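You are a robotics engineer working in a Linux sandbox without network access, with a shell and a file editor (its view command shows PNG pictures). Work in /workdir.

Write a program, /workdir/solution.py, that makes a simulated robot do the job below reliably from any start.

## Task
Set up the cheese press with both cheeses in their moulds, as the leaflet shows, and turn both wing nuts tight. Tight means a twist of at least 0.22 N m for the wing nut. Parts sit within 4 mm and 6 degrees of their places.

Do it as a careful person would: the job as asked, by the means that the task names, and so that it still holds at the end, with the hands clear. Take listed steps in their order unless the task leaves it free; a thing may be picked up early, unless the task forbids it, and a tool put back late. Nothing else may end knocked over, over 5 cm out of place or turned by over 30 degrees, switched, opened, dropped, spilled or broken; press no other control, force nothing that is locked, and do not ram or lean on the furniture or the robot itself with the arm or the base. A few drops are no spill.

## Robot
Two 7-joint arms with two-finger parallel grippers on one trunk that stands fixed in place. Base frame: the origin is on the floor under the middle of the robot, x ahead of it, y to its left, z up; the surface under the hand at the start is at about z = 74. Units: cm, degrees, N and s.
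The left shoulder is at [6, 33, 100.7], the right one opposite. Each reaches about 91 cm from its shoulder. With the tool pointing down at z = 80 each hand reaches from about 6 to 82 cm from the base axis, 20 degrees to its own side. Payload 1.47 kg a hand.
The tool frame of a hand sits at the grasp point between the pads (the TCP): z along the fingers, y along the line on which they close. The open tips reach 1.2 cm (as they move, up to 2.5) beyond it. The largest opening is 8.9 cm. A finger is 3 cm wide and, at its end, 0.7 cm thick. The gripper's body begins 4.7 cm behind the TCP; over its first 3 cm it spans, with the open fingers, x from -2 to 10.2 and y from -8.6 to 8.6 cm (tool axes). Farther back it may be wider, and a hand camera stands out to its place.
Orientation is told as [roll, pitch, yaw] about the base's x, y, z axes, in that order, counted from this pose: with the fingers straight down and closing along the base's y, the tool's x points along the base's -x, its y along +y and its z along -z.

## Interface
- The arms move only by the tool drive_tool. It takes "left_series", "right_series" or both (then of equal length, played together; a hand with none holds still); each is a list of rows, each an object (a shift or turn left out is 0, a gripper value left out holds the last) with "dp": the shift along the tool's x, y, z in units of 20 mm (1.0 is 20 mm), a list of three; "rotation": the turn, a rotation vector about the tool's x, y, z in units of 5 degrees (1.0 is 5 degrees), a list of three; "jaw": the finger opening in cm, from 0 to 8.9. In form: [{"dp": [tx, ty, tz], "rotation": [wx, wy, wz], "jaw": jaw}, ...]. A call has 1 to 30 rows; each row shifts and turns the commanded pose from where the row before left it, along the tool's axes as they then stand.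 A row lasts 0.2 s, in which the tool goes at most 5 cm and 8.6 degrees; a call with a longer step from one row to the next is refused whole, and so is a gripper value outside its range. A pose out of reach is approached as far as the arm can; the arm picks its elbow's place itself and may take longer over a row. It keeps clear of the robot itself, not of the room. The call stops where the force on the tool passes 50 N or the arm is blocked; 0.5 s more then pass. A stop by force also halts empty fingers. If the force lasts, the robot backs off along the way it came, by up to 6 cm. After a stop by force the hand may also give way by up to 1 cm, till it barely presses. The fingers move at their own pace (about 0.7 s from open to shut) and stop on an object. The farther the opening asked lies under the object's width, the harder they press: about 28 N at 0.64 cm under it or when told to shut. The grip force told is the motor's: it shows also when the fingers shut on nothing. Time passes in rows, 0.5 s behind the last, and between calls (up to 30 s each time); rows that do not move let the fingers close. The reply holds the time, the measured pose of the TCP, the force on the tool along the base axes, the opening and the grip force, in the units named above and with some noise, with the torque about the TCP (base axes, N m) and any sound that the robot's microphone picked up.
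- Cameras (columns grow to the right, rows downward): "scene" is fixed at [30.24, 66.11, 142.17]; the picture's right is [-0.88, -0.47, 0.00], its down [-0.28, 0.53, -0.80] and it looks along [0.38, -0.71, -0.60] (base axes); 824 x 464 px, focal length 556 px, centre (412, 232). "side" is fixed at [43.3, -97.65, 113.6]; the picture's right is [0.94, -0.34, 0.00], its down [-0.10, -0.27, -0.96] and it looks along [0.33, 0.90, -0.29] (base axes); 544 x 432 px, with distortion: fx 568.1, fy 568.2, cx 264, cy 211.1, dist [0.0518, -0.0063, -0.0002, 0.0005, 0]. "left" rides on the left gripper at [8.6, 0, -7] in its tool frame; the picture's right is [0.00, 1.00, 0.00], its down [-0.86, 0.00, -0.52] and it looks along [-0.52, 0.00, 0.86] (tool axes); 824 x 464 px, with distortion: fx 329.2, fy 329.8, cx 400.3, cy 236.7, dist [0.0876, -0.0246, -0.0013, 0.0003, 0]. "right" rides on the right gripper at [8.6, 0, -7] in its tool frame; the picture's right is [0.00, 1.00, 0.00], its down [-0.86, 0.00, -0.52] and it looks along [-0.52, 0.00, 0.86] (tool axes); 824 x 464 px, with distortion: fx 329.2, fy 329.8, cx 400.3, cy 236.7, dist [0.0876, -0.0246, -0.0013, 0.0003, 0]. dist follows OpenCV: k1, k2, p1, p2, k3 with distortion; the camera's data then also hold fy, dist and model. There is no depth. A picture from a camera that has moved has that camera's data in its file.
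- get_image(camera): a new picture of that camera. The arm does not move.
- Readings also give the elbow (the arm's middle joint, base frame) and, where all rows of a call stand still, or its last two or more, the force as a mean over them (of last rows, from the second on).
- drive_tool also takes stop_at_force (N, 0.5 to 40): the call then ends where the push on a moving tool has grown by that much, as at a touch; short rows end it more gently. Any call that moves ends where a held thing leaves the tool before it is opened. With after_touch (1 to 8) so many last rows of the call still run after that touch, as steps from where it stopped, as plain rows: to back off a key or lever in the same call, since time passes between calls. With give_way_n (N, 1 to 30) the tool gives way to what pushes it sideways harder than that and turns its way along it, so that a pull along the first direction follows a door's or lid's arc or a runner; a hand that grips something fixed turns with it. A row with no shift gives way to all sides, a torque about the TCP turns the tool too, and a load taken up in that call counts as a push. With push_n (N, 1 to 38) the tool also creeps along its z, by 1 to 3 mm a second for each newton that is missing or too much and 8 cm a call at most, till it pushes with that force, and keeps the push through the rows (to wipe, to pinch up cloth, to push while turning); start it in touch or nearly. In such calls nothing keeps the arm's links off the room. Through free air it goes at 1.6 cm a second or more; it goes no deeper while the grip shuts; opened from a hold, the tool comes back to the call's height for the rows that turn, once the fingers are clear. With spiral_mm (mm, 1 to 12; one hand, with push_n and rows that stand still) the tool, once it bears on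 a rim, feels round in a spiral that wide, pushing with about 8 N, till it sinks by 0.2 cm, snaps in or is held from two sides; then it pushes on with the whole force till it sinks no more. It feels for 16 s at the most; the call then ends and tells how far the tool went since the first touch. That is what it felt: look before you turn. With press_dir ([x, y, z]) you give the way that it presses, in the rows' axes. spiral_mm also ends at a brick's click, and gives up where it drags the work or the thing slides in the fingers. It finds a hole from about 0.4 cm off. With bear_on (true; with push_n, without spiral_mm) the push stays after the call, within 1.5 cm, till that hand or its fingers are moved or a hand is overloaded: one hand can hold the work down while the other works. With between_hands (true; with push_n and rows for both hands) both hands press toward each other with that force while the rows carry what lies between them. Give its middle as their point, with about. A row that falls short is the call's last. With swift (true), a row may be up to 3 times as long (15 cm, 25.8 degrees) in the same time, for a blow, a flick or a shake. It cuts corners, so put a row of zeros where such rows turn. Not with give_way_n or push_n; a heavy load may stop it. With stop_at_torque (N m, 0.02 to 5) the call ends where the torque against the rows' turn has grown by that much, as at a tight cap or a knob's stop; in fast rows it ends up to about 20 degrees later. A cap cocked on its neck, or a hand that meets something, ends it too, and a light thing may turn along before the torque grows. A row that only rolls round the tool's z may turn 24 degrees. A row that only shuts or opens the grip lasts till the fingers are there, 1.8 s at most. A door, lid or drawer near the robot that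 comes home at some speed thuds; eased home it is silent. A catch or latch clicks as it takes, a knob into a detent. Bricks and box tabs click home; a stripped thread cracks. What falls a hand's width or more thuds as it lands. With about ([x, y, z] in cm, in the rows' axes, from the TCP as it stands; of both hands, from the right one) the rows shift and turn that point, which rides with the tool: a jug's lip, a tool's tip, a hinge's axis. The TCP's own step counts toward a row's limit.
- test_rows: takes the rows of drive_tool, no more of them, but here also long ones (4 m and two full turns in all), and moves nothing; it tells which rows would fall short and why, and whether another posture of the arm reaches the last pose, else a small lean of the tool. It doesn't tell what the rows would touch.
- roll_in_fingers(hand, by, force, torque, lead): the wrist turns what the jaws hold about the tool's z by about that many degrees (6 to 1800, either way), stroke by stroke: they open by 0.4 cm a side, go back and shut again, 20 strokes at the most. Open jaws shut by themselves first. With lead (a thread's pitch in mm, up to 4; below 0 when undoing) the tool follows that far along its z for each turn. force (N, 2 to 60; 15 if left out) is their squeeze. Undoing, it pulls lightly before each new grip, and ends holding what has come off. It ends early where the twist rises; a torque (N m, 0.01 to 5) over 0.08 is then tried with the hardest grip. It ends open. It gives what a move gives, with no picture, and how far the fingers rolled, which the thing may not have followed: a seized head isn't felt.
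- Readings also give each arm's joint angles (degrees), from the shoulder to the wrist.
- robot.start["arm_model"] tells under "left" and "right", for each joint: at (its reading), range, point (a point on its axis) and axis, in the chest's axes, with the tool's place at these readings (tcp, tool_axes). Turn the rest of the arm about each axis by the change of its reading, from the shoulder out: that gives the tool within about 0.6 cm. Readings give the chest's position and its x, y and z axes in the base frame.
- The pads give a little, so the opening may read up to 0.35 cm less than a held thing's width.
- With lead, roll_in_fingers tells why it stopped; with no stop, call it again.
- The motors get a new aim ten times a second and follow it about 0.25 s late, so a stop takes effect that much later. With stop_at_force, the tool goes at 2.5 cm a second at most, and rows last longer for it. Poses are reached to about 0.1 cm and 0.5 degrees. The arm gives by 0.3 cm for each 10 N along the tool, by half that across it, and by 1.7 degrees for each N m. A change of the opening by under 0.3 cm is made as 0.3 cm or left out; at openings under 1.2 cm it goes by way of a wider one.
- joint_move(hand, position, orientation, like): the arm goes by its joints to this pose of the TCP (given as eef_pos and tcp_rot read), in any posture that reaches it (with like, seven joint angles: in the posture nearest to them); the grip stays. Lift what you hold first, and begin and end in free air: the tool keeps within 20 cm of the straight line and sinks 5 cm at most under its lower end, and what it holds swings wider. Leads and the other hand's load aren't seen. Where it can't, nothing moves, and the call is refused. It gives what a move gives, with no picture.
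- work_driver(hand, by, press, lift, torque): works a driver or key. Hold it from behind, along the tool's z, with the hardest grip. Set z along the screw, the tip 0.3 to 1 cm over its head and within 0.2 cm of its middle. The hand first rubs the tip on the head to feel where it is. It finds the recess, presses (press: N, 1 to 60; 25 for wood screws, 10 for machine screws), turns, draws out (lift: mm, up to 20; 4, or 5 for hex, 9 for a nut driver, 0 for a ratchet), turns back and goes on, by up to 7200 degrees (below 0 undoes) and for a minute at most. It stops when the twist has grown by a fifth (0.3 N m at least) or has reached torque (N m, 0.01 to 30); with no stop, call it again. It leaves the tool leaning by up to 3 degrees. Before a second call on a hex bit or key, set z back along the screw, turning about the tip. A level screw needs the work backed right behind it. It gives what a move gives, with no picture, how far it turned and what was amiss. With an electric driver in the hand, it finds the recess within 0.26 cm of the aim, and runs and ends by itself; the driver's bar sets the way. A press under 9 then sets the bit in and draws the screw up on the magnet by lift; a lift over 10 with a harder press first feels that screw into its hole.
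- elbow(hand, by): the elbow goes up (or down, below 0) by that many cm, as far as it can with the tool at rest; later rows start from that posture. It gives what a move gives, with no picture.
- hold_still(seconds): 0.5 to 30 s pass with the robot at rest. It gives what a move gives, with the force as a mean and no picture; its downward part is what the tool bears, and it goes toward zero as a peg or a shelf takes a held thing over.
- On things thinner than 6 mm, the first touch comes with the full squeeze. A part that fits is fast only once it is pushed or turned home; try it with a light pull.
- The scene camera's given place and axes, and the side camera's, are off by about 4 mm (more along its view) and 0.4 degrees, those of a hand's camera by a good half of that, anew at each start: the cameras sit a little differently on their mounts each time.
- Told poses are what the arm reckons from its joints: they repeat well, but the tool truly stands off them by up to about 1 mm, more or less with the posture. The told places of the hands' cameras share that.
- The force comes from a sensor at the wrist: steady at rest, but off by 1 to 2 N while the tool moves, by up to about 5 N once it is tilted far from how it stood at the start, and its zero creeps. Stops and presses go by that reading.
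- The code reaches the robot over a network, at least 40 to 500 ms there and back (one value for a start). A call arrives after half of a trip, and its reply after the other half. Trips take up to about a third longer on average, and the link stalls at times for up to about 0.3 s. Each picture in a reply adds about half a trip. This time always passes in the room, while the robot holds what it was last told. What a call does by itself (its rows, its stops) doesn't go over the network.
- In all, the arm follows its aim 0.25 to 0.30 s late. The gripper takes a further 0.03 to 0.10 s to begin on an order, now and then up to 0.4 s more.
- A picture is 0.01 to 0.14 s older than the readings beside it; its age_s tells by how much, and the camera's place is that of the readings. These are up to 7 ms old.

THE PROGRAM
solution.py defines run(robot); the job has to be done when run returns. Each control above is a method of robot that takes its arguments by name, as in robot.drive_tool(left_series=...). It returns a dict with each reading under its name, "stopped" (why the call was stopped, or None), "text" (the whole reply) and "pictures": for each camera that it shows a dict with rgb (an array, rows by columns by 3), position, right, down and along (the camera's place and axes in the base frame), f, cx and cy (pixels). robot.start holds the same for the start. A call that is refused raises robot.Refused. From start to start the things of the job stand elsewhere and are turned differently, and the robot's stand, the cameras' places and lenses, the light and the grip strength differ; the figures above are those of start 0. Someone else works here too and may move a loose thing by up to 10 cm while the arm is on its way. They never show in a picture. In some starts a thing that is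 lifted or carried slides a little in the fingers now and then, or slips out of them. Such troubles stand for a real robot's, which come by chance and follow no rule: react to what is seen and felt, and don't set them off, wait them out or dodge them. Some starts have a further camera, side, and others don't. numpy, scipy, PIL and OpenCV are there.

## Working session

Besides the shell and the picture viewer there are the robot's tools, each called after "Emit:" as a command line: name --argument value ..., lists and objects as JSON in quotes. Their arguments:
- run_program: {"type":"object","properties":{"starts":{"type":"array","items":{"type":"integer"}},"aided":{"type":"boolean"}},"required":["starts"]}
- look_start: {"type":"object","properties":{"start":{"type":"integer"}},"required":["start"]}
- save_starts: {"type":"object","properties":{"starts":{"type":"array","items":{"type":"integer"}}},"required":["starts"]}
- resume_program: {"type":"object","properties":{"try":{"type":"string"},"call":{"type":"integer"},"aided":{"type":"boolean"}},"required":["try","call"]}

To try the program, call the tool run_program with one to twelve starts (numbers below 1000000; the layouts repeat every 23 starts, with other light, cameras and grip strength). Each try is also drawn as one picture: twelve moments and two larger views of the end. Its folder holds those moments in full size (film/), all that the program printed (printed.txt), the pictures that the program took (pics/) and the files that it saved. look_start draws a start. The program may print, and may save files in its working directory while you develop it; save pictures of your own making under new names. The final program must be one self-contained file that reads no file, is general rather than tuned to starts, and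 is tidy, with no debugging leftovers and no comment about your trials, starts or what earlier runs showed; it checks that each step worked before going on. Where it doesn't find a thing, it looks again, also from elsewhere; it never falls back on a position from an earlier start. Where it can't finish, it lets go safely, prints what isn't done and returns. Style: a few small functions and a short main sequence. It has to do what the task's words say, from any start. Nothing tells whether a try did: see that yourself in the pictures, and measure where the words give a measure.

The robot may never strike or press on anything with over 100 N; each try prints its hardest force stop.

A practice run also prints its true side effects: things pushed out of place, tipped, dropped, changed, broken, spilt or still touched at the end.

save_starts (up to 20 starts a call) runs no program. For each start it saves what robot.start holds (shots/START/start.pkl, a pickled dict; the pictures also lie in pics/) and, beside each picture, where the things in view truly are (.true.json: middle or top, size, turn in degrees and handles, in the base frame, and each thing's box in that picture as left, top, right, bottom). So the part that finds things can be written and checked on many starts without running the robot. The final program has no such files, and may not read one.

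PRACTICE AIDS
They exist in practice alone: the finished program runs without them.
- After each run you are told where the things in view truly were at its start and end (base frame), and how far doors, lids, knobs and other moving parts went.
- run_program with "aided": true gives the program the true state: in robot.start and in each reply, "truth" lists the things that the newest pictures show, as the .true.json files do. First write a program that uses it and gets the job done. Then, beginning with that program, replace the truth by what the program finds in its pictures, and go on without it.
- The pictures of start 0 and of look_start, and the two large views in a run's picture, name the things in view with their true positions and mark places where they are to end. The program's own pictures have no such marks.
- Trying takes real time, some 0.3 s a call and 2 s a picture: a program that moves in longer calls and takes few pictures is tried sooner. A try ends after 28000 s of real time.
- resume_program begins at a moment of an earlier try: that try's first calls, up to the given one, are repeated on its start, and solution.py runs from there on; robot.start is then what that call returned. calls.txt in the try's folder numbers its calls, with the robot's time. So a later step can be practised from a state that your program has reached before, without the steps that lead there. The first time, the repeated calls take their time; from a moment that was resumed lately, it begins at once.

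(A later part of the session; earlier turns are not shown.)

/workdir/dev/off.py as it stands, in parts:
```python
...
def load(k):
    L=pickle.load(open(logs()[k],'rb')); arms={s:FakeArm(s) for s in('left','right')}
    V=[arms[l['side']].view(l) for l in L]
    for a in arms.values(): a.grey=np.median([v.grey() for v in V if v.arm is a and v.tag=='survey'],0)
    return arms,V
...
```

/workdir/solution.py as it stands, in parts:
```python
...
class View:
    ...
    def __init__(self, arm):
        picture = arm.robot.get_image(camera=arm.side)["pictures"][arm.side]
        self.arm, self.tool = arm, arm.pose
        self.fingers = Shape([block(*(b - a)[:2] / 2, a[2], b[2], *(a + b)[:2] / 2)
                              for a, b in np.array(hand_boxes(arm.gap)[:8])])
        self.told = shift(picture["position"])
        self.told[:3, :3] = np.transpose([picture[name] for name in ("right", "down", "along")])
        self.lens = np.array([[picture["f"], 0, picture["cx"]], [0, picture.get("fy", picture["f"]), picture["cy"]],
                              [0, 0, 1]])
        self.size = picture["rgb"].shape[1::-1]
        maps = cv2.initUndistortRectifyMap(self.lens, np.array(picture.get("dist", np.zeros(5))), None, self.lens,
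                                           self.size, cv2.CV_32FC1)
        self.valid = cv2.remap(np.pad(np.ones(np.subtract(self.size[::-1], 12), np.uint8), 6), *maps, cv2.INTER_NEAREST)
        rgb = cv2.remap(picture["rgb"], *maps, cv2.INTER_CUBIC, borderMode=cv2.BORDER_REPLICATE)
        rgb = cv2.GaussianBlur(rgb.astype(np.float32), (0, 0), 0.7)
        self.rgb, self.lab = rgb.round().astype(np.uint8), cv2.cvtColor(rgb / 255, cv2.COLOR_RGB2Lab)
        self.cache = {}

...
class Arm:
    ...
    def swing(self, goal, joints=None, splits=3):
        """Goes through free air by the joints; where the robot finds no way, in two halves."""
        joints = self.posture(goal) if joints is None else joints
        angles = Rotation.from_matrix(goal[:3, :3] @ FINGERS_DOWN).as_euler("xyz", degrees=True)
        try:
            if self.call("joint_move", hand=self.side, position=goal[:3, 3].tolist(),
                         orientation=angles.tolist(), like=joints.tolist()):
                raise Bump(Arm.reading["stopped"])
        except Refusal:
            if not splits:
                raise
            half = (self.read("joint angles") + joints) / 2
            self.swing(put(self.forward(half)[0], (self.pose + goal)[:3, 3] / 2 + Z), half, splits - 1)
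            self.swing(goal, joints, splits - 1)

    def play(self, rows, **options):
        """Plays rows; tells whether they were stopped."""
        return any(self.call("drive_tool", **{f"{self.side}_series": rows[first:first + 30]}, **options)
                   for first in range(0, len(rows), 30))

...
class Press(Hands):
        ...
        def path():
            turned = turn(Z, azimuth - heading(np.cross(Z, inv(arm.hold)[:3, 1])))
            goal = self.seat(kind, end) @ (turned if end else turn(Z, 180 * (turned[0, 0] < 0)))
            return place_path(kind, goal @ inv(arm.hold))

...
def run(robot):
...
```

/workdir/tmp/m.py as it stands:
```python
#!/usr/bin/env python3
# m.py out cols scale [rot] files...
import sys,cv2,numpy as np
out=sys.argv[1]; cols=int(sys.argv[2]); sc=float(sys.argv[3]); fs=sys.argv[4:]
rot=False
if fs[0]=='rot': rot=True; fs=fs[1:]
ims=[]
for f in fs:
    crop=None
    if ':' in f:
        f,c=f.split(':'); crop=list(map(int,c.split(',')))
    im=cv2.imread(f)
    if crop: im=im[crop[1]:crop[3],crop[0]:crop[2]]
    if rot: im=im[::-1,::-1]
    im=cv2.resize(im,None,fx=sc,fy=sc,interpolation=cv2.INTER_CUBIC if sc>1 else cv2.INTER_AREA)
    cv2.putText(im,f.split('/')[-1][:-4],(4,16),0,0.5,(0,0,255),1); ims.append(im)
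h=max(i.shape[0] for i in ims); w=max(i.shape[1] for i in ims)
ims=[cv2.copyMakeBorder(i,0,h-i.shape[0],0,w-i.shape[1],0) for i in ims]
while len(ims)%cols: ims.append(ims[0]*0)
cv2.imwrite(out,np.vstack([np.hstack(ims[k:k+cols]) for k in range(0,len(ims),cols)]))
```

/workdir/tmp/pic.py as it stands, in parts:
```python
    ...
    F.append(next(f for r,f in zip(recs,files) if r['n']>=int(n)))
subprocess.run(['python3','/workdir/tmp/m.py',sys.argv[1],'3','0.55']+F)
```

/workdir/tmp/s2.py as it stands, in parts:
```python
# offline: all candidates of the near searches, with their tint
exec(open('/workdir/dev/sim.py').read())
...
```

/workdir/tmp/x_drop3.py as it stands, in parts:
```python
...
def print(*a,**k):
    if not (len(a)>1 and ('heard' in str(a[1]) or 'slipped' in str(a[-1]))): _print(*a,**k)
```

View /workdir/tmp/c2002.png

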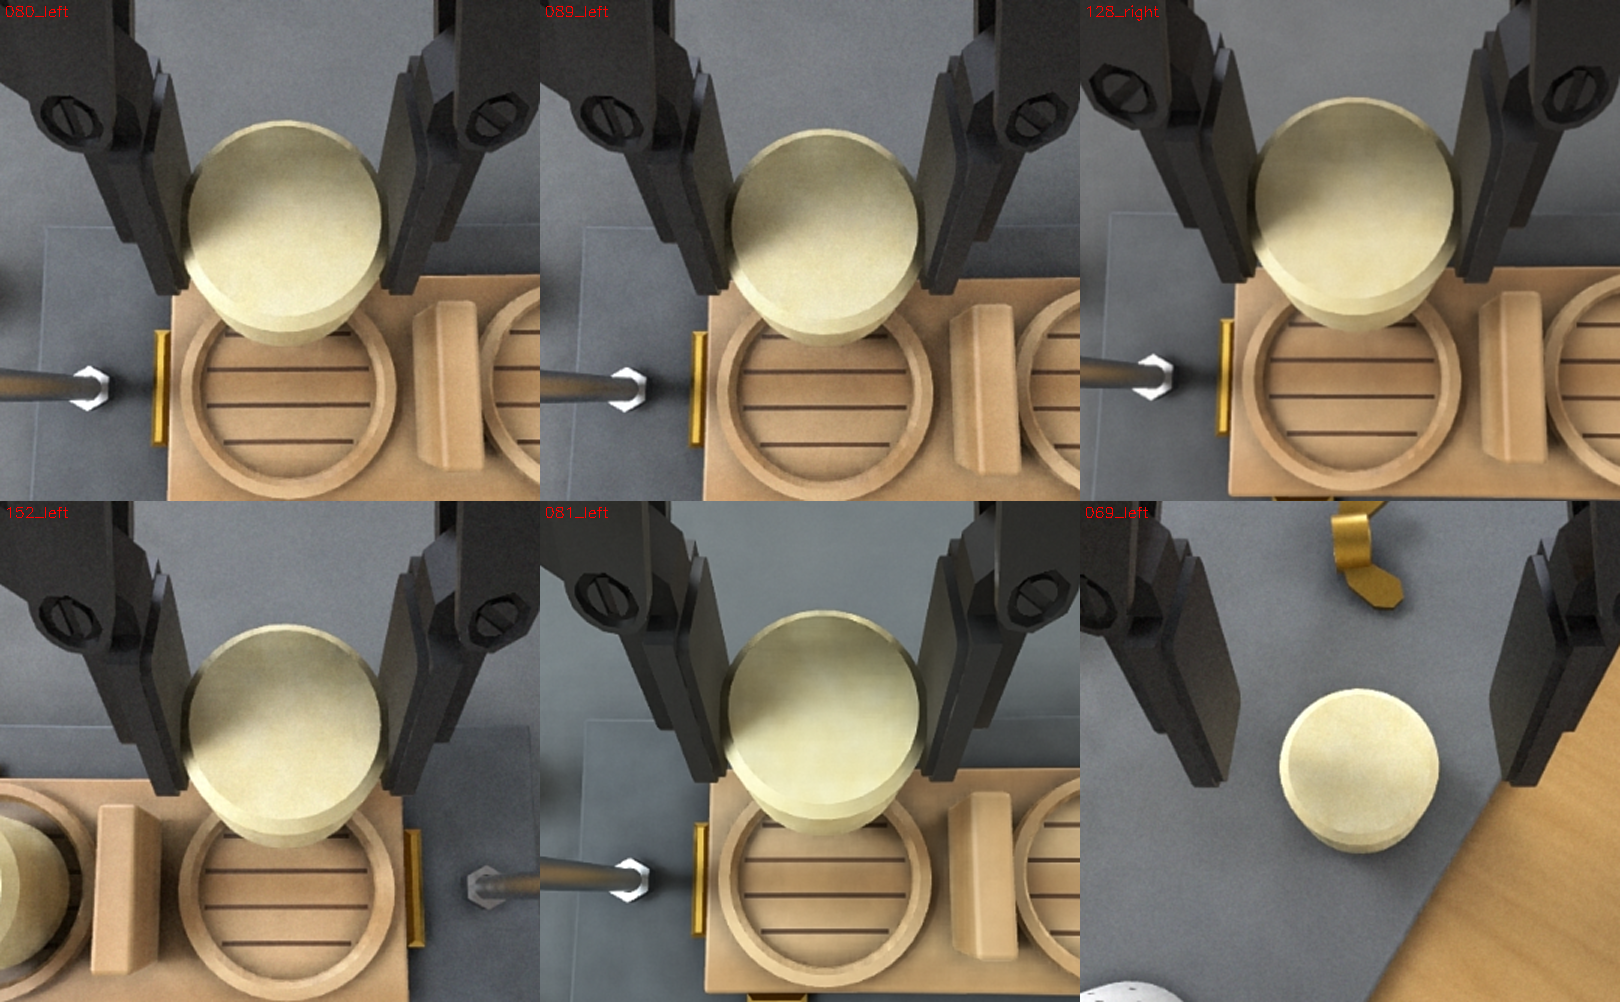

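Emit:
run_program --starts '[2010,2011,2012,2013,2014,2015,2016,2017,2018,2019]' --aided false

```text
start 2010: the program ran to its end; ended at 1126 s after 527 calls; force stops 0; side effects: none; picture: runs/038_start2010/film.png
truly, at the start (base frame, cm): press bed middle [63.6, -8.9, 82.4], turned -89.0 degrees; drain board middle [46.4, -10.2, 76.8], turned 72.0 degrees; cheese mould middle [65.9, 9.5, 77.7], turned -172.0 degrees; small round cheese middle [58.3, 12.0, 76.7], turned -89.0 degrees; follower middle [69.3, -28.9, 77.3], turned -89.0 degrees; cheese mould middle [74.6, 22.1, 77.7], turned 178.0 degrees; small round cheese middle [57.6, 27.6, 76.7], turned 98.0 degrees; follower middle [59.8, -29.0, 77.3], turned -89.0 degrees; press bar middle [61.7, -43.1, 75.7], turned 173.0 degrees; wing nut middle [40.3, 14.9, 74.9], turned 179.0 degrees; wing nut middle [45.3, -24.2, 75.8], turned -112.0 degrees; cheese press parts board middle [60.1, -9.0, 74.4], turned -89.0 degrees
truly, at the end (base frame, cm): press bed middle [63.6, -8.9, 82.4], turned -89.0 degrees; drain board middle [63.6, -8.9, 79.5], turned 90.0 degrees; cheese mould middle [63.6, -13.6, 81.4], turned 171.0 degrees; small round cheese middle [63.6, -4.0, 80.4], turned -43.0 degrees; follower middle [63.7, -13.6, 84.6], turned -90.0 degrees; cheese mould middle [63.6, -4.2, 81.4], turned -129.0 degrees; small round cheese middle [63.6, -13.6, 80.4], turned 89.0 degrees; follower middle [63.6, -4.2, 84.6], turned -75.0 degrees; press bar middle [63.6, -8.9, 87.8], turned -89.0 degrees; wing nut middle [63.4, 2.7, 89.8], turned 111.0 degrees; wing nut middle [63.7, -20.5, 89.8], turned -89.0 degrees; sponge middle [53.5, -75.5, 89.6]

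start 2011: the program ran to its end; ended at 1056 s after 472 calls; force stops 0; side effects: none; picture: runs/038_start2011/film.png
truly, at the start (base frame, cm): press bed middle [63.1, -0.1, 82.4], turned -90.0 degrees; drain board middle [47.8, 27.3, 76.8], turned -79.0 degrees; cheese mould middle [68.5, 20.9, 77.7], turned -90.0 degrees; small round cheese middle [58.0, 20.8, 76.7], turned -90.0 degrees; follower middle [71.1, -18.6, 77.3], turned -62.0 degrees; cheese mould middle [74.0, 38.3, 77.7], turned -68.0 degrees; small round cheese middle [65.8, 35.1, 76.7], turned 178.0 degrees; follower middle [59.2, -20.1, 77.3], turned -90.0 degrees; press bar middle [64.3, -34.5, 75.7], turned -163.0 degrees; wing nut middle [41.3, -9.7, 74.9], turned 135.0 degrees; wing nut middle [42.8, -22.0, 75.8], turned -31.0 degrees; cheese press parts board middle [59.6, -0.1, 74.4], turned -90.0 degrees
truly, at the end (base frame, cm): press bed middle [63.1, -0.1, 82.4], turned -90.0 degrees; drain board middle [63.1, -0.1, 79.5], turned -90.0 degrees; cheese mould middle [63.2, -4.8, 81.4], turned -134.0 degrees; small round cheese middle [63.2, -4.9, 80.4], turned -105.0 degrees; follower middle [63.3, -4.8, 84.6], turned -75.0 degrees; cheese mould middle [63.2, 4.7, 81.4], turned -10.0 degrees; small round cheese middle [63.2, 4.7, 80.4], turned 147.0 degrees; follower middle [63.2, 4.8, 84.6], turned -61.0 degrees; press bar middle [63.1, 0.0, 87.8], turned -90.0 degrees; wing nut middle [63.0, 11.5, 89.8], turned 156.0 degrees; wing nut middle [63.1, -11.7, 89.8], turned 90.0 degrees; sponge middle [53.5, -65.5, 89.6]; coffee bean beaker middle [39.0, -75.0, 92.0], turned 90.0 degrees

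start 2012: the program ran to its end; ended at 1160 s after 472 calls; force stops 0; side effects: none; picture: runs/038_start2012/film.png
truly, at the start (base frame, cm): press bed middle [61.1, -3.6, 82.4], turned -84.0 degrees; drain board middle [44.3, -6.5, 76.8], turned 120.0 degrees; cheese mould middle [72.7, 16.0, 77.7], turned 136.0 degrees; small round cheese middle [59.0, 16.5, 76.7], turned -90.0 degrees; follower middle [69.5, -24.5, 77.3], turned -90.0 degrees; cheese mould middle [75.5, 26.5, 77.7], turned -49.0 degrees; small round cheese middle [61.0, 32.3, 76.7], turned -54.0 degrees; follower middle [61.6, -25.4, 77.3], turned -160.0 degrees; press bar middle [67.1, -37.6, 75.7], turned 165.0 degrees; wing nut middle [45.6, 9.2, 75.8], turned -119.0 degrees; wing nut middle [46.3, -22.8, 75.8], turned -104.0 degrees; cheese press parts board middle [60.5, -4.5, 74.4], turned -90.0 degrees
truly, at the end (base frame, cm): press bed middle [61.1, -3.6, 82.4], turned -84.0 degrees; drain board middle [61.1, -3.6, 79.5], turned 96.0 degrees; cheese mould middle [61.6, -8.4, 81.4], turned 83.0 degrees; small round cheese middle [60.7, 1.2, 80.4], turned -37.0 degrees; follower middle [61.7, -8.3, 84.6], turned -98.0 degrees; cheese mould middle [60.6, 1.1, 81.4], turned 21.0 degrees; small round cheese middle [61.8, -8.4, 80.4], turned -17.0 degrees; follower middle [60.6, 1.0, 84.6], turned -126.0 degrees; press bar middle [61.2, -3.6, 87.8], turned -84.0 degrees; wing nut middle [59.8, 7.9, 89.8], turned 130.0 degrees; wing nut middle [62.4, -15.1, 89.8], turned -74.0 degrees; sponge middle [53.5, -70.5, 89.6]; coffee bean beaker middle [39.0, -80.0, 92.0], turned 90.0 degrees

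start 2013: the program ran to its end; ended at 1073 s after 493 calls; force stops 0; side effects: none; picture: runs/038_start2013/film.png
truly, at the start (base frame, cm): press bed middle [64.0, -4.5, 82.4], turned -90.0 degrees; drain board middle [47.1, 5.7, 76.8], turned -174.0 degrees; cheese mould middle [68.4, 14.1, 77.7], turned 1.0 degrees; small round cheese middle [59.0, 16.5, 76.7], turned -90.0 degrees; follower middle [71.3, -25.5, 77.3], turned -70.0 degrees; cheese mould middle [67.5, 34.0, 77.7], turned 137.0 degrees; small round cheese middle [78.3, 26.6, 76.5], turned 168.0 degrees; follower middle [57.6, -22.8, 77.3], turned 71.0 degrees; press bar middle [60.5, -34.5, 75.7], turned 0.0 degrees; wing nut middle [42.5, 19.8, 74.9], turned 12.0 degrees; wing nut middle [40.7, -21.7, 74.9], turned -14.0 degrees; cheese press parts board middle [60.5, -4.5, 74.4], turned -90.0 degrees
truly, at the end (base frame, cm): press bed middle [64.0, -4.5, 82.4], turned -90.0 degrees; drain board middle [64.0, -4.5, 79.5], turned -90.0 degrees; cheese mould middle [64.0, 0.1, 81.4], turned 127.0 degrees; small round cheese middle [64.2, -9.3, 80.4], turned -44.0 degrees; follower middle [64.2, -9.3, 84.6], turned -69.0 degrees; cheese mould middle [64.2, -9.4, 81.4], turned 80.0 degrees; small round cheese middle [64.0, 0.2, 80.4], turned 167.0 degrees; follower middle [64.1, 0.1, 84.6], turned 69.0 degrees; press bar middle [64.1, -4.6, 87.8], turned 90.0 degrees; wing nut middle [64.0, 7.1, 89.8], turned 150.0 degrees; wing nut middle [64.0, -16.1, 89.8], turned 96.0 degrees; sponge middle [53.5, -70.5, 89.6]; coffee bean beaker middle [39.0, -80.0, 92.0], turned 90.0 degrees

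start 2014: the program ran to its end; ended at 1136 s after 477 calls; force stops 0; side effects: none; picture: runs/038_start2014/film.png
truly, at the start (base frame, cm): press bed middle [69.0, 0.5, 82.4], turned -90.0 degrees; drain board middle [51.3, 6.5, 76.8], turned 89.0 degrees; cheese mould middle [74.5, 21.5, 77.7], turned -90.0 degrees; small round cheese middle [64.0, 21.5, 76.7], turned -90.0 degrees; follower middle [74.5, -19.5, 77.3], turned -90.0 degrees; cheese mould middle [72.7, 35.1, 77.7], turned -48.0 degrees; small round cheese middle [81.2, 37.1, 76.7], turned -2.0 degrees; follower middle [66.0, -18.1, 77.3], turned 175.0 degrees; press bar middle [74.1, -29.3, 75.7], turned -10.0 degrees; wing nut middle [46.3, 18.8, 74.9], turned -124.0 degrees; wing nut middle [53.4, -23.8, 75.8], turned 82.0 degrees; coffee bean beaker middle [44.0, -75.0, 92.0], turned 90.0 degrees; sponge middle [58.5, -65.5, 89.6]
truly, at the end (base frame, cm): press bed middle [69.0, 0.5, 82.4], turned -90.0 degrees; drain board middle [69.1, 0.4, 79.5], turned 90.0 degrees; cheese mould middle [69.1, 5.3, 81.4], turned -21.0 degrees; small round cheese middle [69.1, -4.3, 80.4], turned -106.0 degrees; follower middle [69.2, -4.3, 84.6], turned -104.0 degrees; cheese mould middle [69.1, -4.3, 81.4], turned -123.0 degrees; small round cheese middle [69.1, 5.2, 80.4], turned -5.0 degrees; follower middle [69.1, 5.3, 84.6], turned -171.0 degrees; press bar middle [69.1, 0.4, 87.8], turned 90.0 degrees; wing nut middle [69.0, 12.1, 89.8], turned 128.0 degrees; wing nut middle [69.0, -11.1, 89.8], turned 91.0 degrees; sponge middle [58.5, -65.5, 89.6]; coffee bean beaker middle [44.0, -75.0, 92.0], turned 90.0 degrees

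start 2015: the program ran to its end; ended at 1062 s after 480 calls; force stops 0; side effects: none; picture: runs/038_start2015/film.png
truly, at the start (base frame, cm): press bed middle [67.1, -3.4, 82.4], turned -103.0 degrees; drain board middle [43.8, -13.2, 76.8], turned 166.0 degrees; cheese mould middle [69.5, 16.5, 77.7], turned -90.0 degrees; small round cheese middle [59.0, 16.5, 76.7], turned -90.0 degrees; follower middle [69.5, -24.5, 77.3], turned -90.0 degrees; cheese mould middle [77.0, 30.2, 77.7], turned -142.0 degrees; small round cheese middle [61.4, 28.6, 76.7], turned -177.0 degrees; follower middle [58.3, -22.5, 77.3], turned 94.0 degrees; press bar middle [59.3, -42.6, 75.7], turned 103.0 degrees; wing nut middle [51.9, 2.8, 75.8], turned 148.0 degrees; wing nut middle [48.5, -2.8, 75.8], turned -179.0 degrees; cheese press parts board middle [60.5, -4.5, 74.4], turned -90.0 degrees
truly, at the end (base frame, cm): press bed middle [67.1, -3.4, 82.4], turned -103.0 degrees; drain board middle [67.2, -3.3, 79.5], turned 77.0 degrees; cheese mould middle [66.2, -8.1, 81.4], turned -157.0 degrees; small round cheese middle [66.2, -8.1, 80.4], turned -119.0 degrees; follower middle [66.2, -8.2, 84.6], turned -115.0 degrees; cheese mould middle [68.3, 1.4, 81.4], turned -94.0 degrees; small round cheese middle [68.2, 1.3, 80.4], turned 141.0 degrees; follower middle [68.3, 1.4, 84.6], turned 94.0 degrees; press bar middle [67.1, -3.5, 87.8], turned -103.0 degrees; wing nut middle [69.6, 7.9, 89.8], turned -48.0 degrees; wing nut middle [64.5, -14.7, 89.8], turned -65.0 degrees; sponge middle [53.5, -70.5, 89.6]

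start 2016: the program ran to its end; ended at 1145 s after 532 calls; force stops 0; side effects: none; picture: runs/038_start2016/film.png
truly, at the start (base frame, cm): press bed middle [69.0, -9.5, 82.4], turned -90.0 degrees; drain board middle [53.5, -13.2, 76.8], turned 97.0 degrees; cheese mould middle [74.5, 11.5, 77.7], turned -90.0 degrees; small round cheese middle [64.0, 11.5, 76.7], turned -90.0 degrees; follower middle [73.8, -28.3, 77.3], turned -49.0 degrees; cheese mould middle [81.8, 20.5, 77.7], turned 94.0 degrees; small round cheese middle [65.5, 19.2, 76.7], turned 80.0 degrees; follower middle [65.0, -29.5, 77.3], turned -90.0 degrees; press bar middle [69.1, -38.3, 75.7], turned 0.0 degrees; wing nut middle [47.9, 10.4, 75.0], turned 82.0 degrees; wing nut middle [44.8, -20.7, 74.9], turned -9.0 degrees
truly, at the end (base frame, cm): press bed middle [69.0, -9.5, 82.4], turned -90.0 degrees; drain board middle [69.0, -9.5, 79.5], turned 90.0 degrees; cheese mould middle [69.1, -14.2, 81.4], turned -151.0 degrees; small round cheese middle [69.2, -4.7, 80.4], turned -87.0 degrees; follower middle [69.1, -14.2, 84.6], turned -81.0 degrees; cheese mould middle [69.2, -4.7, 81.4], turned 112.0 degrees; small round cheese middle [69.1, -14.3, 80.4], turned 125.0 degrees; follower middle [69.2, -4.7, 84.6], turned -57.0 degrees; press bar middle [69.1, -9.5, 87.8], turned 90.0 degrees; wing nut middle [69.0, 2.1, 89.8], turned -57.0 degrees; wing nut middle [69.0, -21.1, 89.8], turned -83.0 degrees; sponge middle [58.5, -75.5, 89.6]

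start 2017: the program ran to its end; ended at 1160 s after 485 calls; force stops 0; side effects: none; picture: runs/038_start2017/film.png
truly, at the start (base frame, cm): press bed middle [69.0, -4.5, 82.4], turned -90.0 degrees; drain board middle [52.9, 1.4, 76.8], turned -64.0 degrees; cheese mould middle [72.5, 17.1, 77.7], turned 85.0 degrees; small round cheese middle [64.0, 16.5, 76.7], turned -90.0 degrees; follower middle [76.1, -24.7, 77.3], turned 3.0 degrees; cheese mould middle [64.4, 30.2, 77.7], turned 26.0 degrees; small round cheese middle [76.7, 33.6, 76.7], turned -80.0 degrees; follower middle [63.4, -23.5, 77.3], turned 43.0 degrees; press bar middle [71.6, -37.8, 75.7], turned 12.0 degrees; wing nut middle [50.9, 19.5, 75.8], turned 114.0 degrees; wing nut middle [45.3, -22.5, 74.9], turned 159.0 degrees; coffee bean beaker middle [44.0, -80.0, 92.0], turned 90.0 degrees; sponge middle [58.5, -70.5, 89.6]; cheese press parts board middle [65.5, -4.5, 74.4], turned -90.0 degrees
truly, at the end (base frame, cm): press bed middle [69.0, -4.5, 82.4], turned -90.0 degrees; drain board middle [69.0, -4.5, 79.5], turned -90.0 degrees; cheese mould middle [68.9, 0.2, 81.4], turned 115.0 degrees; small round cheese middle [69.2, -9.5, 80.4], turned -102.0 degrees; follower middle [69.2, -9.3, 84.6], turned -12.0 degrees; cheese mould middle [69.1, -9.3, 81.4], turned -72.0 degrees; small round cheese middle [69.0, 0.2, 80.4], turned -99.0 degrees; follower middle [68.9, 0.1, 84.6], turned 58.0 degrees; press bar middle [69.1, -4.5, 87.8], turned 90.0 degrees; wing nut middle [69.0, 7.1, 89.8], turned 131.0 degrees; wing nut middle [69.0, -16.1, 89.8], turned 94.0 degrees; sponge middle [58.5, -70.5, 89.6]; coffee bean beaker middle [44.0, -80.0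, 92.0], turned 90.0 degrees

start 2018: the program ran to its end; ended at 1118 s after 479 calls; force stops 0; side effects: none; picture: runs/038_start2018/film.png
truly, at the start (base frame, cm): press bed middle [66.2, 0.8, 82.4], turned 104.0 degrees; drain board middle [46.1, -0.7, 76.8], turned 92.0 degrees; cheese mould middle [69.1, 21.5, 77.7], turned -91.0 degrees; small round cheese middle [58.6, 21.7, 76.7], turned -91.0 degrees; follower middle [68.5, -19.5, 77.3], turned -91.0 degrees; cheese mould middle [78.3, 30.9, 77.5], turned -89.0 degrees; small round cheese middle [61.4, 35.9, 76.7], turned 127.0 degrees; follower middle [59.0, -19.3, 77.3], turned -91.0 degrees; press bar middle [66.5, -33.4, 75.7], turned -148.0 degrees; wing nut middle [41.2, 22.8, 74.9], turned 130.0 degrees; wing nut middle [41.4, -12.8, 74.9], turned -13.0 degrees; cheese press parts board middle [59.8, 0.7, 74.4], turned -91.0 degrees
truly, at the end (base frame, cm): press bed middle [66.2, 0.8, 82.4], turned 104.0 degrees; drain board middle [66.2, 0.8, 79.5], turned 104.0 degrees; cheese mould middle [67.4, -3.8, 81.4], turned -121.0 degrees; small round cheese middle [67.4, -3.8, 80.4], turned -95.0 degrees; follower middle [67.5, -3.8, 84.6], turned -89.0 degrees; cheese mould middle [65.1, 5.4, 81.4], turned -14.0 degrees; small round cheese middle [65.1, 5.5, 80.4], turned 113.0 degrees; follower middle [65.1, 5.4, 84.6], turned -92.0 degrees; press bar middle [66.1, 0.8, 87.8], turned -77.0 degrees; wing nut middle [63.5, 12.1, 89.8], turned 75.0 degrees; wing nut middle [68.9, -10.5, 89.8], turned -28.0 degrees; coffee bean beaker middle [39.0, -75.0, 92.0], turned 90.0 degrees

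start 2019: the program ran to its end; ended at 1233 s after 512 calls; force stops 0; side effects: none; picture: runs/038_start2019/film.png
truly, at the start (base frame, cm): press bed middle [64.0, 5.5, 82.4], turned -90.0 degrees; drain board middle [45.7, 2.1, 76.8], turned -151.0 degrees; cheese mould middle [68.3, 23.9, 77.7], turned 95.0 degrees; small round cheese middle [59.0, 26.5, 76.7], turned -90.0 degrees; follower middle [68.2, -14.1, 77.3], turned 159.0 degrees; cheese mould middle [70.5, 42.9, 77.7], turned 45.0 degrees; small round cheese middle [68.1, 31.7, 76.7], turned 5.0 degrees; follower middle [59.8, -16.4, 77.3], turned -178.0 degrees; press bar middle [59.1, -28.7, 75.7], turned 180.0 degrees; wing nut middle [52.7, 43.6, 75.8], turned -80.0 degrees; wing nut middle [46.0, -18.9, 75.8], turned -114.0 degrees; cheese press parts board middle [60.5, 5.5, 74.4], turned -90.0 degrees
truly, at the end (base frame, cm): press bed middle [64.0, 5.5, 82.4], turned -90.0 degrees; drain board middle [64.1, 5.6, 79.5], turned -90.0 degrees; cheese mould middle [64.1, 10.4, 81.4], turned -137.0 degrees; small round cheese middle [64.1, 0.8, 80.4], turned -46.0 degrees; follower middle [64.2, 0.8, 84.6], turned 146.0 degrees; cheese mould middle [64.1, 0.8, 81.4], turned -31.0 degrees; small round cheese middle [64.2, 10.4, 80.4], turned 47.0 degrees; follower middle [64.2, 10.5, 84.6], turned -163.0 degrees; press bar middle [64.1, 5.6, 87.8], turned -90.0 degrees; wing nut middle [64.0, 17.1, 89.8], turned -34.0 degrees; wing nut middle [64.0, -6.1, 89.8], turned 87.0 degrees; sponge middle [53.5, -60.5, 89.6]; coffee bean beaker middle [39.0, -70.0, 92.0], turned 90.0 degrees
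```

```bash
cd /workdir && python3 - <<'E'
import glob,os,re,subprocess,numpy as np
E={2010:((63.6,-8.9,-89),[(63.6,-8.9)],[(63.6,-13.6),(63.6,-4),(63.7,-13.6),(63.6,-4.2),(63.6,-13.6),(63.6,-4.2)],[(63.6,-8.9)],[(63.4,2.7),(63.7,-20.5)]),
2011:((63.1,-.1,-90),[(63.1,-.1)],[(63.2,-4.8),(63.2,-4.9),(63.3,-4.8),(63.2,4.7),(63.2,4.7),(63.2,4.8)],[(63.1,0)],[(63,11.5),(63.1,-11.7)]),
2012:((61.1,-3.6,-84),[(61.1,-3.6)],[(61.6,-8.4),(60.7,1.2),(61.7,-8.3),(60.6,1.1),(61.8,-8.4),(60.6,1.0)],[(61.2,-3.6)],[(59.8,7.9),(62.4,-15.1)]),
2013:((64,-4.5,-90),[(64,-4.5)],[(64,.1),(64.2,-9.3),(64.2,-9.3),(64.2,-9.4),(64,.2),(64.1,.1)],[(64.1,-4.6)],[(64,7.1),(64,-16.1)]),
2014:((69,.5,-90),[(69.1,.4)],[(69.1,5.3),(69.1,-4.3),(69.2,-4.3),(69.1,-4.3),(69.1,5.2),(69.1,5.3)],[(69.1,.4)],[(69,12.1),(69,-11.1)]),
2015:((67.1,-3.4,-103),[(67.2,-3.3)],[(66.2,-8.1),(66.2,-8.1),(66.2,-8.2),(68.3,1.4),(68.2,1.3),(68.3,1.4)],[(67.1,-3.5)],[(69.6,7.9),(64.5,-14.7)]),
2016:((69,-9.5,-90),[(69,-9.5)],[(69.1,-14.2),(69.2,-4.7),(69.1,-14.2),(69.2,-4.7),(69.1,-14.3),(69.2,-4.7)],[(69.1,-9.5)],[(69,2.1),(69,-21.1)]),
2017:((69,-4.5,-90),[(69,-4.5)],[(68.9,.2),(69.2,-9.5),(69.2,-9.3),(69.1,-9.3),(69,.2),(68.9,.1)],[(69.1,-4.5)],[(69,7.1),(69,-16.1)]),
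2018:((66.2,.8,104),[(66.2,.8)],[(67.4,-3.8),(67.4,-3.8),(67.5,-3.8),(65.1,5.4),(65.1,5.5),(65.1,5.4)],[(66.1,.8)],[(63.5,12.1),(68.9,-10.5)]),
2019:((64,5.5,-90),[(64.1,5.6)],[(64.1,10.4),(64.1,.8),(64.2,.8),(64.1,.8),(64.2,10.4),(64.2,10.5)],[(64.1,5.6)],[(64,17.1),(64,-6.1)])}
ends=[];ev=[]
for k,((x,y,a),*g) in E.items():
    u=np.array([np.cos(np.radians(a)),np.sin(np.radians(a))]); c=np.array([x,y])
    off=[float(round(10*max(min(np.linalg.norm(np.array(p)-c-s*o*u) for s in(-1,1)) for p in ps),1)) for ps,o in zip(g,(0,4.8,0,11.6))]
    d=f'runs/038_start{k}'
    L=[l.split() for l in open(d+'/calls.txt') if l.strip() and l.split()[0].isdigit()]
    s=''.join({'drive_tool':'d','joint_move':'J','get_image':'I'}.get(l[3],'?') for l in L)
    img=[i for i,ch in enumerate(s) if ch=='I']
    pics=sorted([p for p in glob.glob(d+'/pics/*.png') if not os.path.basename(p).startswith('000')],key=lambda p:int(os.path.basename(p).split('_')[0]))
    groups=[(m.start(),m.group().count('I')) for m in re.finditer(r'I(?:J{1,4}d{0,2}I){1,}',s)][1:]
    print(k,'printed',os.path.getsize(d+'/printed.txt'),'mm',off,'pictures',len(img),'searches',groups)
    ends+=pics[-1:]
    for st,n in groups:
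        i=img.index(st); ev+=[pics[i-1],pics[i+1],pics[i+n]]
print(ev)
subprocess.run(['python3','tmp/m.py','tmp/end38.png','4','0.4','rot']+ends)
subprocess.run(['python3','tmp/m.py','tmp/ev38.png','3','0.45','rot']+ev)
E
cmp solution.py runs/038_start2019/solution.py && echo same file; grep -nE "open\(|pickle|truth|print\(|import " solution.py
```

```text
2010 printed 0 mm [0.0, 1.3, 0.0, 1.0] pictures 57 searches [(65, 3), (320, 3)]
2011 printed 0 mm [0.0, 2.2, 1.0, 1.0] pictures 49 searches []
2012 printed 0 mm [0.0, 2.0, 1.0, 0.9] pictures 48 searches []
2013 printed 0 mm [0.0, 2.2, 1.4, 0.0] pictures 50 searches []
2014 printed 0 mm [1.4, 2.0, 1.4, 0.0] pictures 49 searches []
2015 printed 0 mm [1.4, 2.2, 1.0, 1.1] pictures 55 searches [(266, 3), (284, 3)]
2016 printed 0 mm [0.0, 2.0, 1.0, 0.0] pictures 52 searches []
2017 printed 0 mm [0.0, 2.8, 1.0, 0.0] pictures 53 searches [(57, 3)]
2018 printed 0 mm [0.0, 1.5, 1.0, 1.2] pictures 50 searches []
2019 printed 0 mm [1.4, 2.8, 1.4, 0.0] pictures 62 searches [(202, 11)]
['runs/038_start2010/pics/069_left.png', 'runs/038_start2010/pics/086_right.png', 'runs/038_start2010/pics/094_right.png', 'runs/038_start2010/pics/354_left.png', 'runs/038_start2010/pics/366_left.png', 'runs/038_start2010/pics/374_left.png', 'runs/038_start2015/pics/294_right.png', 'runs/038_start2015/pics/309_left.png', 'runs/038_start2015/pics/317_left.png', 'runs/038_start2015/pics/317_left.png', 'runs/038_start2015/pics/328_left.png', 'runs/038_start2015/pics/336_left.png', 'runs/038_start2017/pics/070_left.png', 'runs/038_start2017/pics/076_left.png', 'runs/038_start2017/pics/084_left.png', 'runs/038_start2019/pics/236_left.png', 'runs/038_start2019/pics/243_right.png', 'runs/038_start2019/pics/271_left.png']
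same file
6:from dataclasses import dataclass
7:from functools import cache, partial
8:from itertools import pairwise, product
10:import cv2
11:import numpy as np
12:from numpy.linalg import inv, norm
13:from scipy.spatial.transform import Rotation
1548:            print(f"Stopped because {trouble}. Not done: {', '.join(name for name, *_ in steps[index:])}.")
1552:            print(f"The {arm.side} hand is not clear because {trouble}.")
```

View /workdir/tmp/ev38.png

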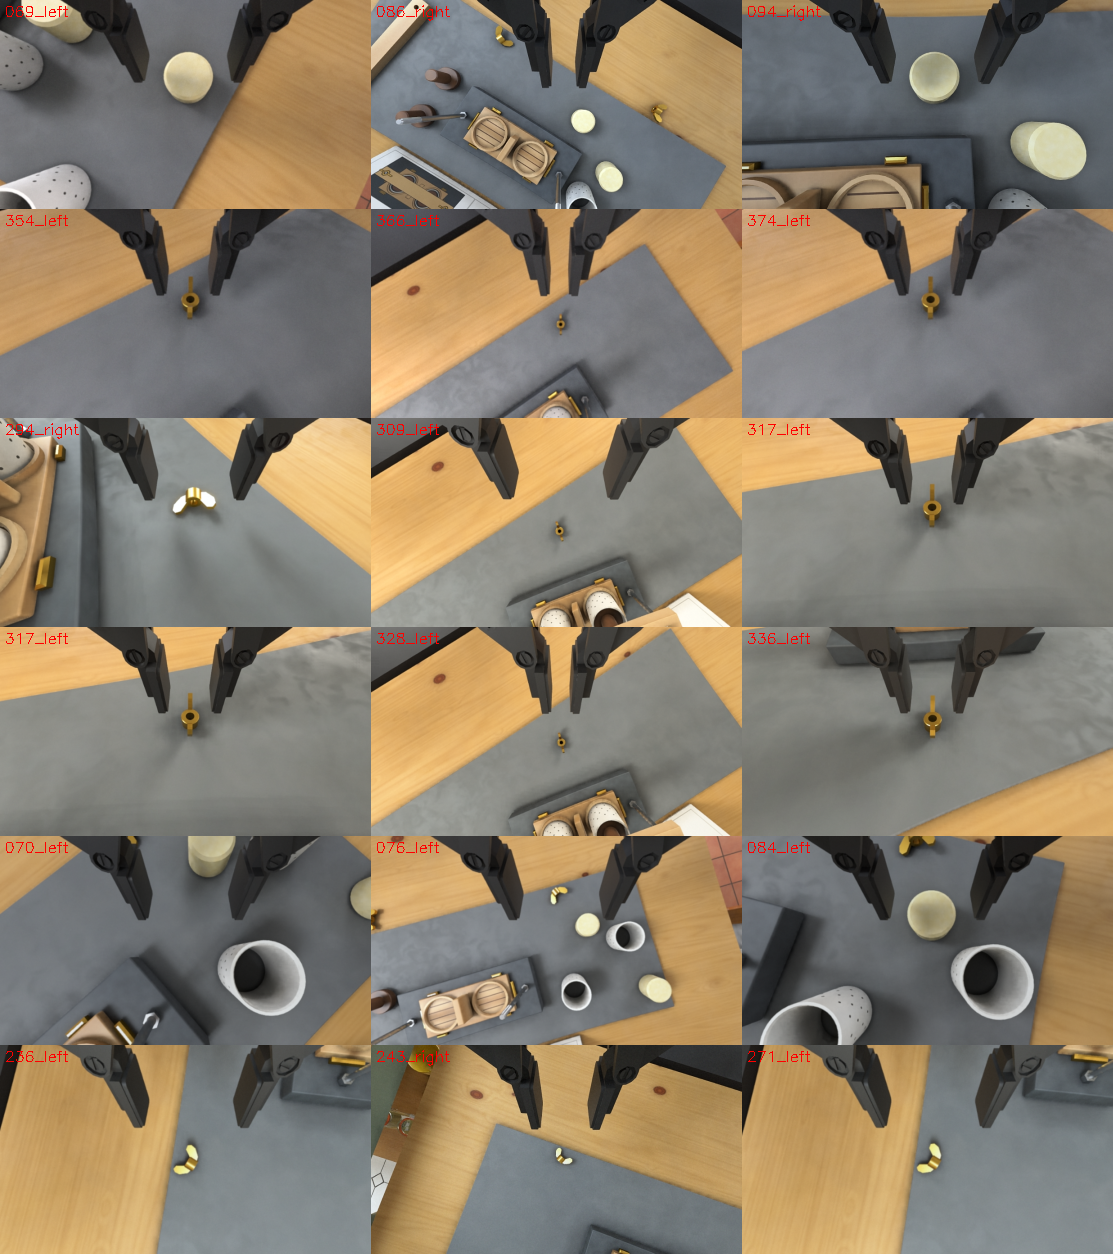

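View /workdir/tmp/end38.png

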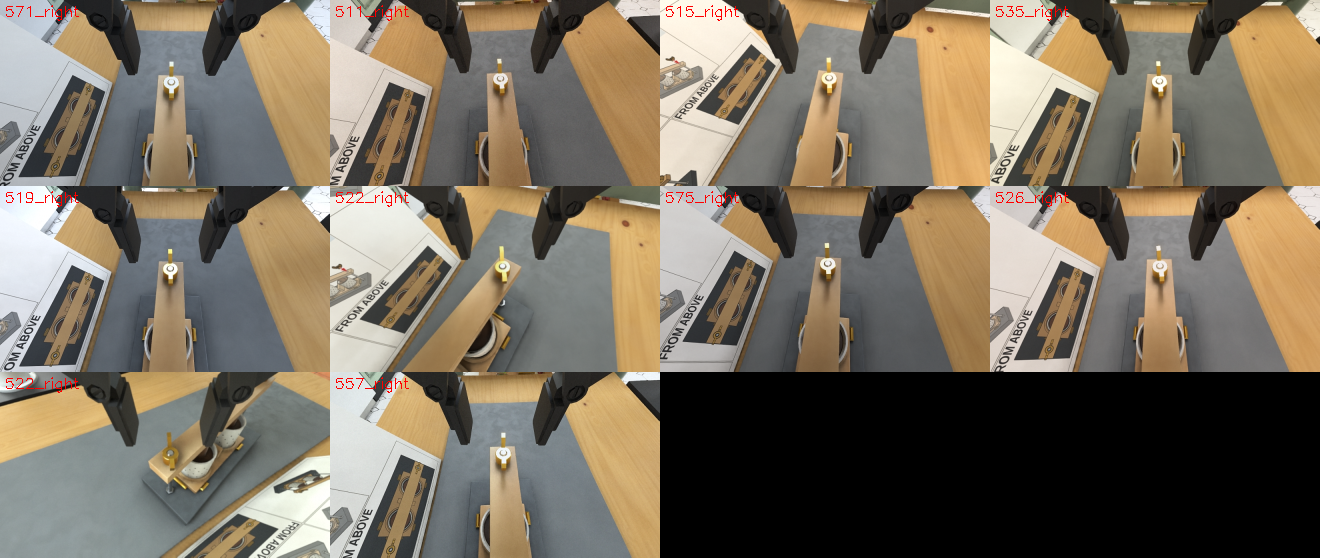

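```bash
cd /workdir && sed -n 186,232p runs/038_start2019/calls.txt | awk '{printf "%s %s %s; ",$1,$2,substr($4,1,5)}'; echo; echo; sed -n 252,286p runs/038_start2015/calls.txt | awk '{printf "%s %s %s; ",$1,$2,substr($4,1,5)}'; echo; python3 - <<'E'
import glob,os,subprocess,json
def pics(k,a,b): return [p for p in sorted(glob.glob(f'runs/038_start{k}/pics/*.png'),key=lambda p:int(os.path.basename(p).split('_')[0])) if a<=int(os.path.basename(p).split('_')[0])<=b]
fs=pics(2019,222,300)+pics(2015,285,312)
for f in fs: print(os.path.basename(f)[:-4],json.load(open(f[:-3]+'json'))['position'],end='; ')
subprocess.run(['python3','tmp/m.py','tmp/ev38b.png','5','0.38','rot']+fs)
E
```

```text
186 474.5 get_i; 187 476.8 drive; 188 478.4 drive; 189 484.8 drive; 190 486.0 drive; 191 487.6 drive; 192 487.9 get_i; 193 489.6 drive; 194 491.2 drive; 195 493.9 joint; 196 496.1 joint; 197 497.9 drive; 198 501.1 drive; 199 501.4 get_i; 200 504.1 drive; 201 506.3 joint; 202 509.9 joint; 203 510.1 get_i; 204 513.5 joint; 205 513.7 get_i; 206 517.0 joint; 207 517.3 get_i; 208 527.5 joint; 209 529.3 joint; 210 529.6 get_i; 211 531.7 joint; 212 532.0 get_i; 213 535.1 joint; 214 535.3 get_i; 215 538.9 joint; 216 539.2 get_i; 217 542.3 joint; 218 544.1 joint; 219 544.3 get_i; 220 547.3 joint; 221 547.6 get_i; 222 550.6 joint; 223 550.9 get_i; 224 554.7 joint; 225 554.9 get_i; 226 569.6 drive; 227 572.5 joint; 228 575.5 joint; 229 578.1 drive; 230 581.1 drive; 231 581.4 get_i; 232 583.2 drive; 

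252 571.4 joint; 253 573.4 drive; 254 576.2 drive; 255 576.2 get_i; 256 577.8 drive; 257 580.2 drive; 258 582.2 drive; 259 583.2 drive; 260 584.9 drive; 261 586.6 drive; 262 587.4 drive; 263 588.4 drive; 264 590.8 drive; 265 592.7 joint; 266 595.4 joint; 267 595.5 get_i; 268 598.4 joint; 269 598.5 get_i; 270 601.5 joint; 271 601.5 get_i; 272 608.2 drive; 273 610.7 joint; 274 612.8 drive; 275 615.5 drive; 276 615.6 get_i; 277 617.2 drive; 278 619.6 drive; 279 620.6 drive; 280 622.1 drive; 281 622.9 drive; 282 624.1 drive; 283 626.5 drive; 284 629.8 joint; 285 629.9 get_i; 286 632.8 joint; 
222_right [60.24, 13.99, 103.74]; 229_right [64.06, 14.19, 101.57]; 236_left [46.34, -19.05, 96.95]; 240_right [40.34, -13.75, 110.46]; 243_right [44.18, -19.77, 109.99]; 245_right [44.88, -26.91, 110.48]; 248_left [48.18, 31.99, 113.96]; 250_left [48.19, 7.93, 114.0]; 252_left [62.0, 12.0, 114.0]; 254_left [64.28, 27.82, 113.95]; 258_right [48.26, -32.05, 114.07]; 260_right [48.25, -8.0, 114.1]; 262_right [62.14, -12.12, 114.08]; 264_right [64.21, -27.89, 114.09]; 271_left [46.26, -19.18, 96.96]; 278_right [37.06, -15.45, 88.31]; 299_right [63.0, -14.38, 89.31]; 288_right [51.73, 2.5, 96.88]; 294_right [57.27, 10.99, 88.33]; 307_left [52.52, 10.42, 110.37]; 309_left [49.98, 3.76, 109.88]; 311_left [44.79, -1.2, 110.4]; 
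```

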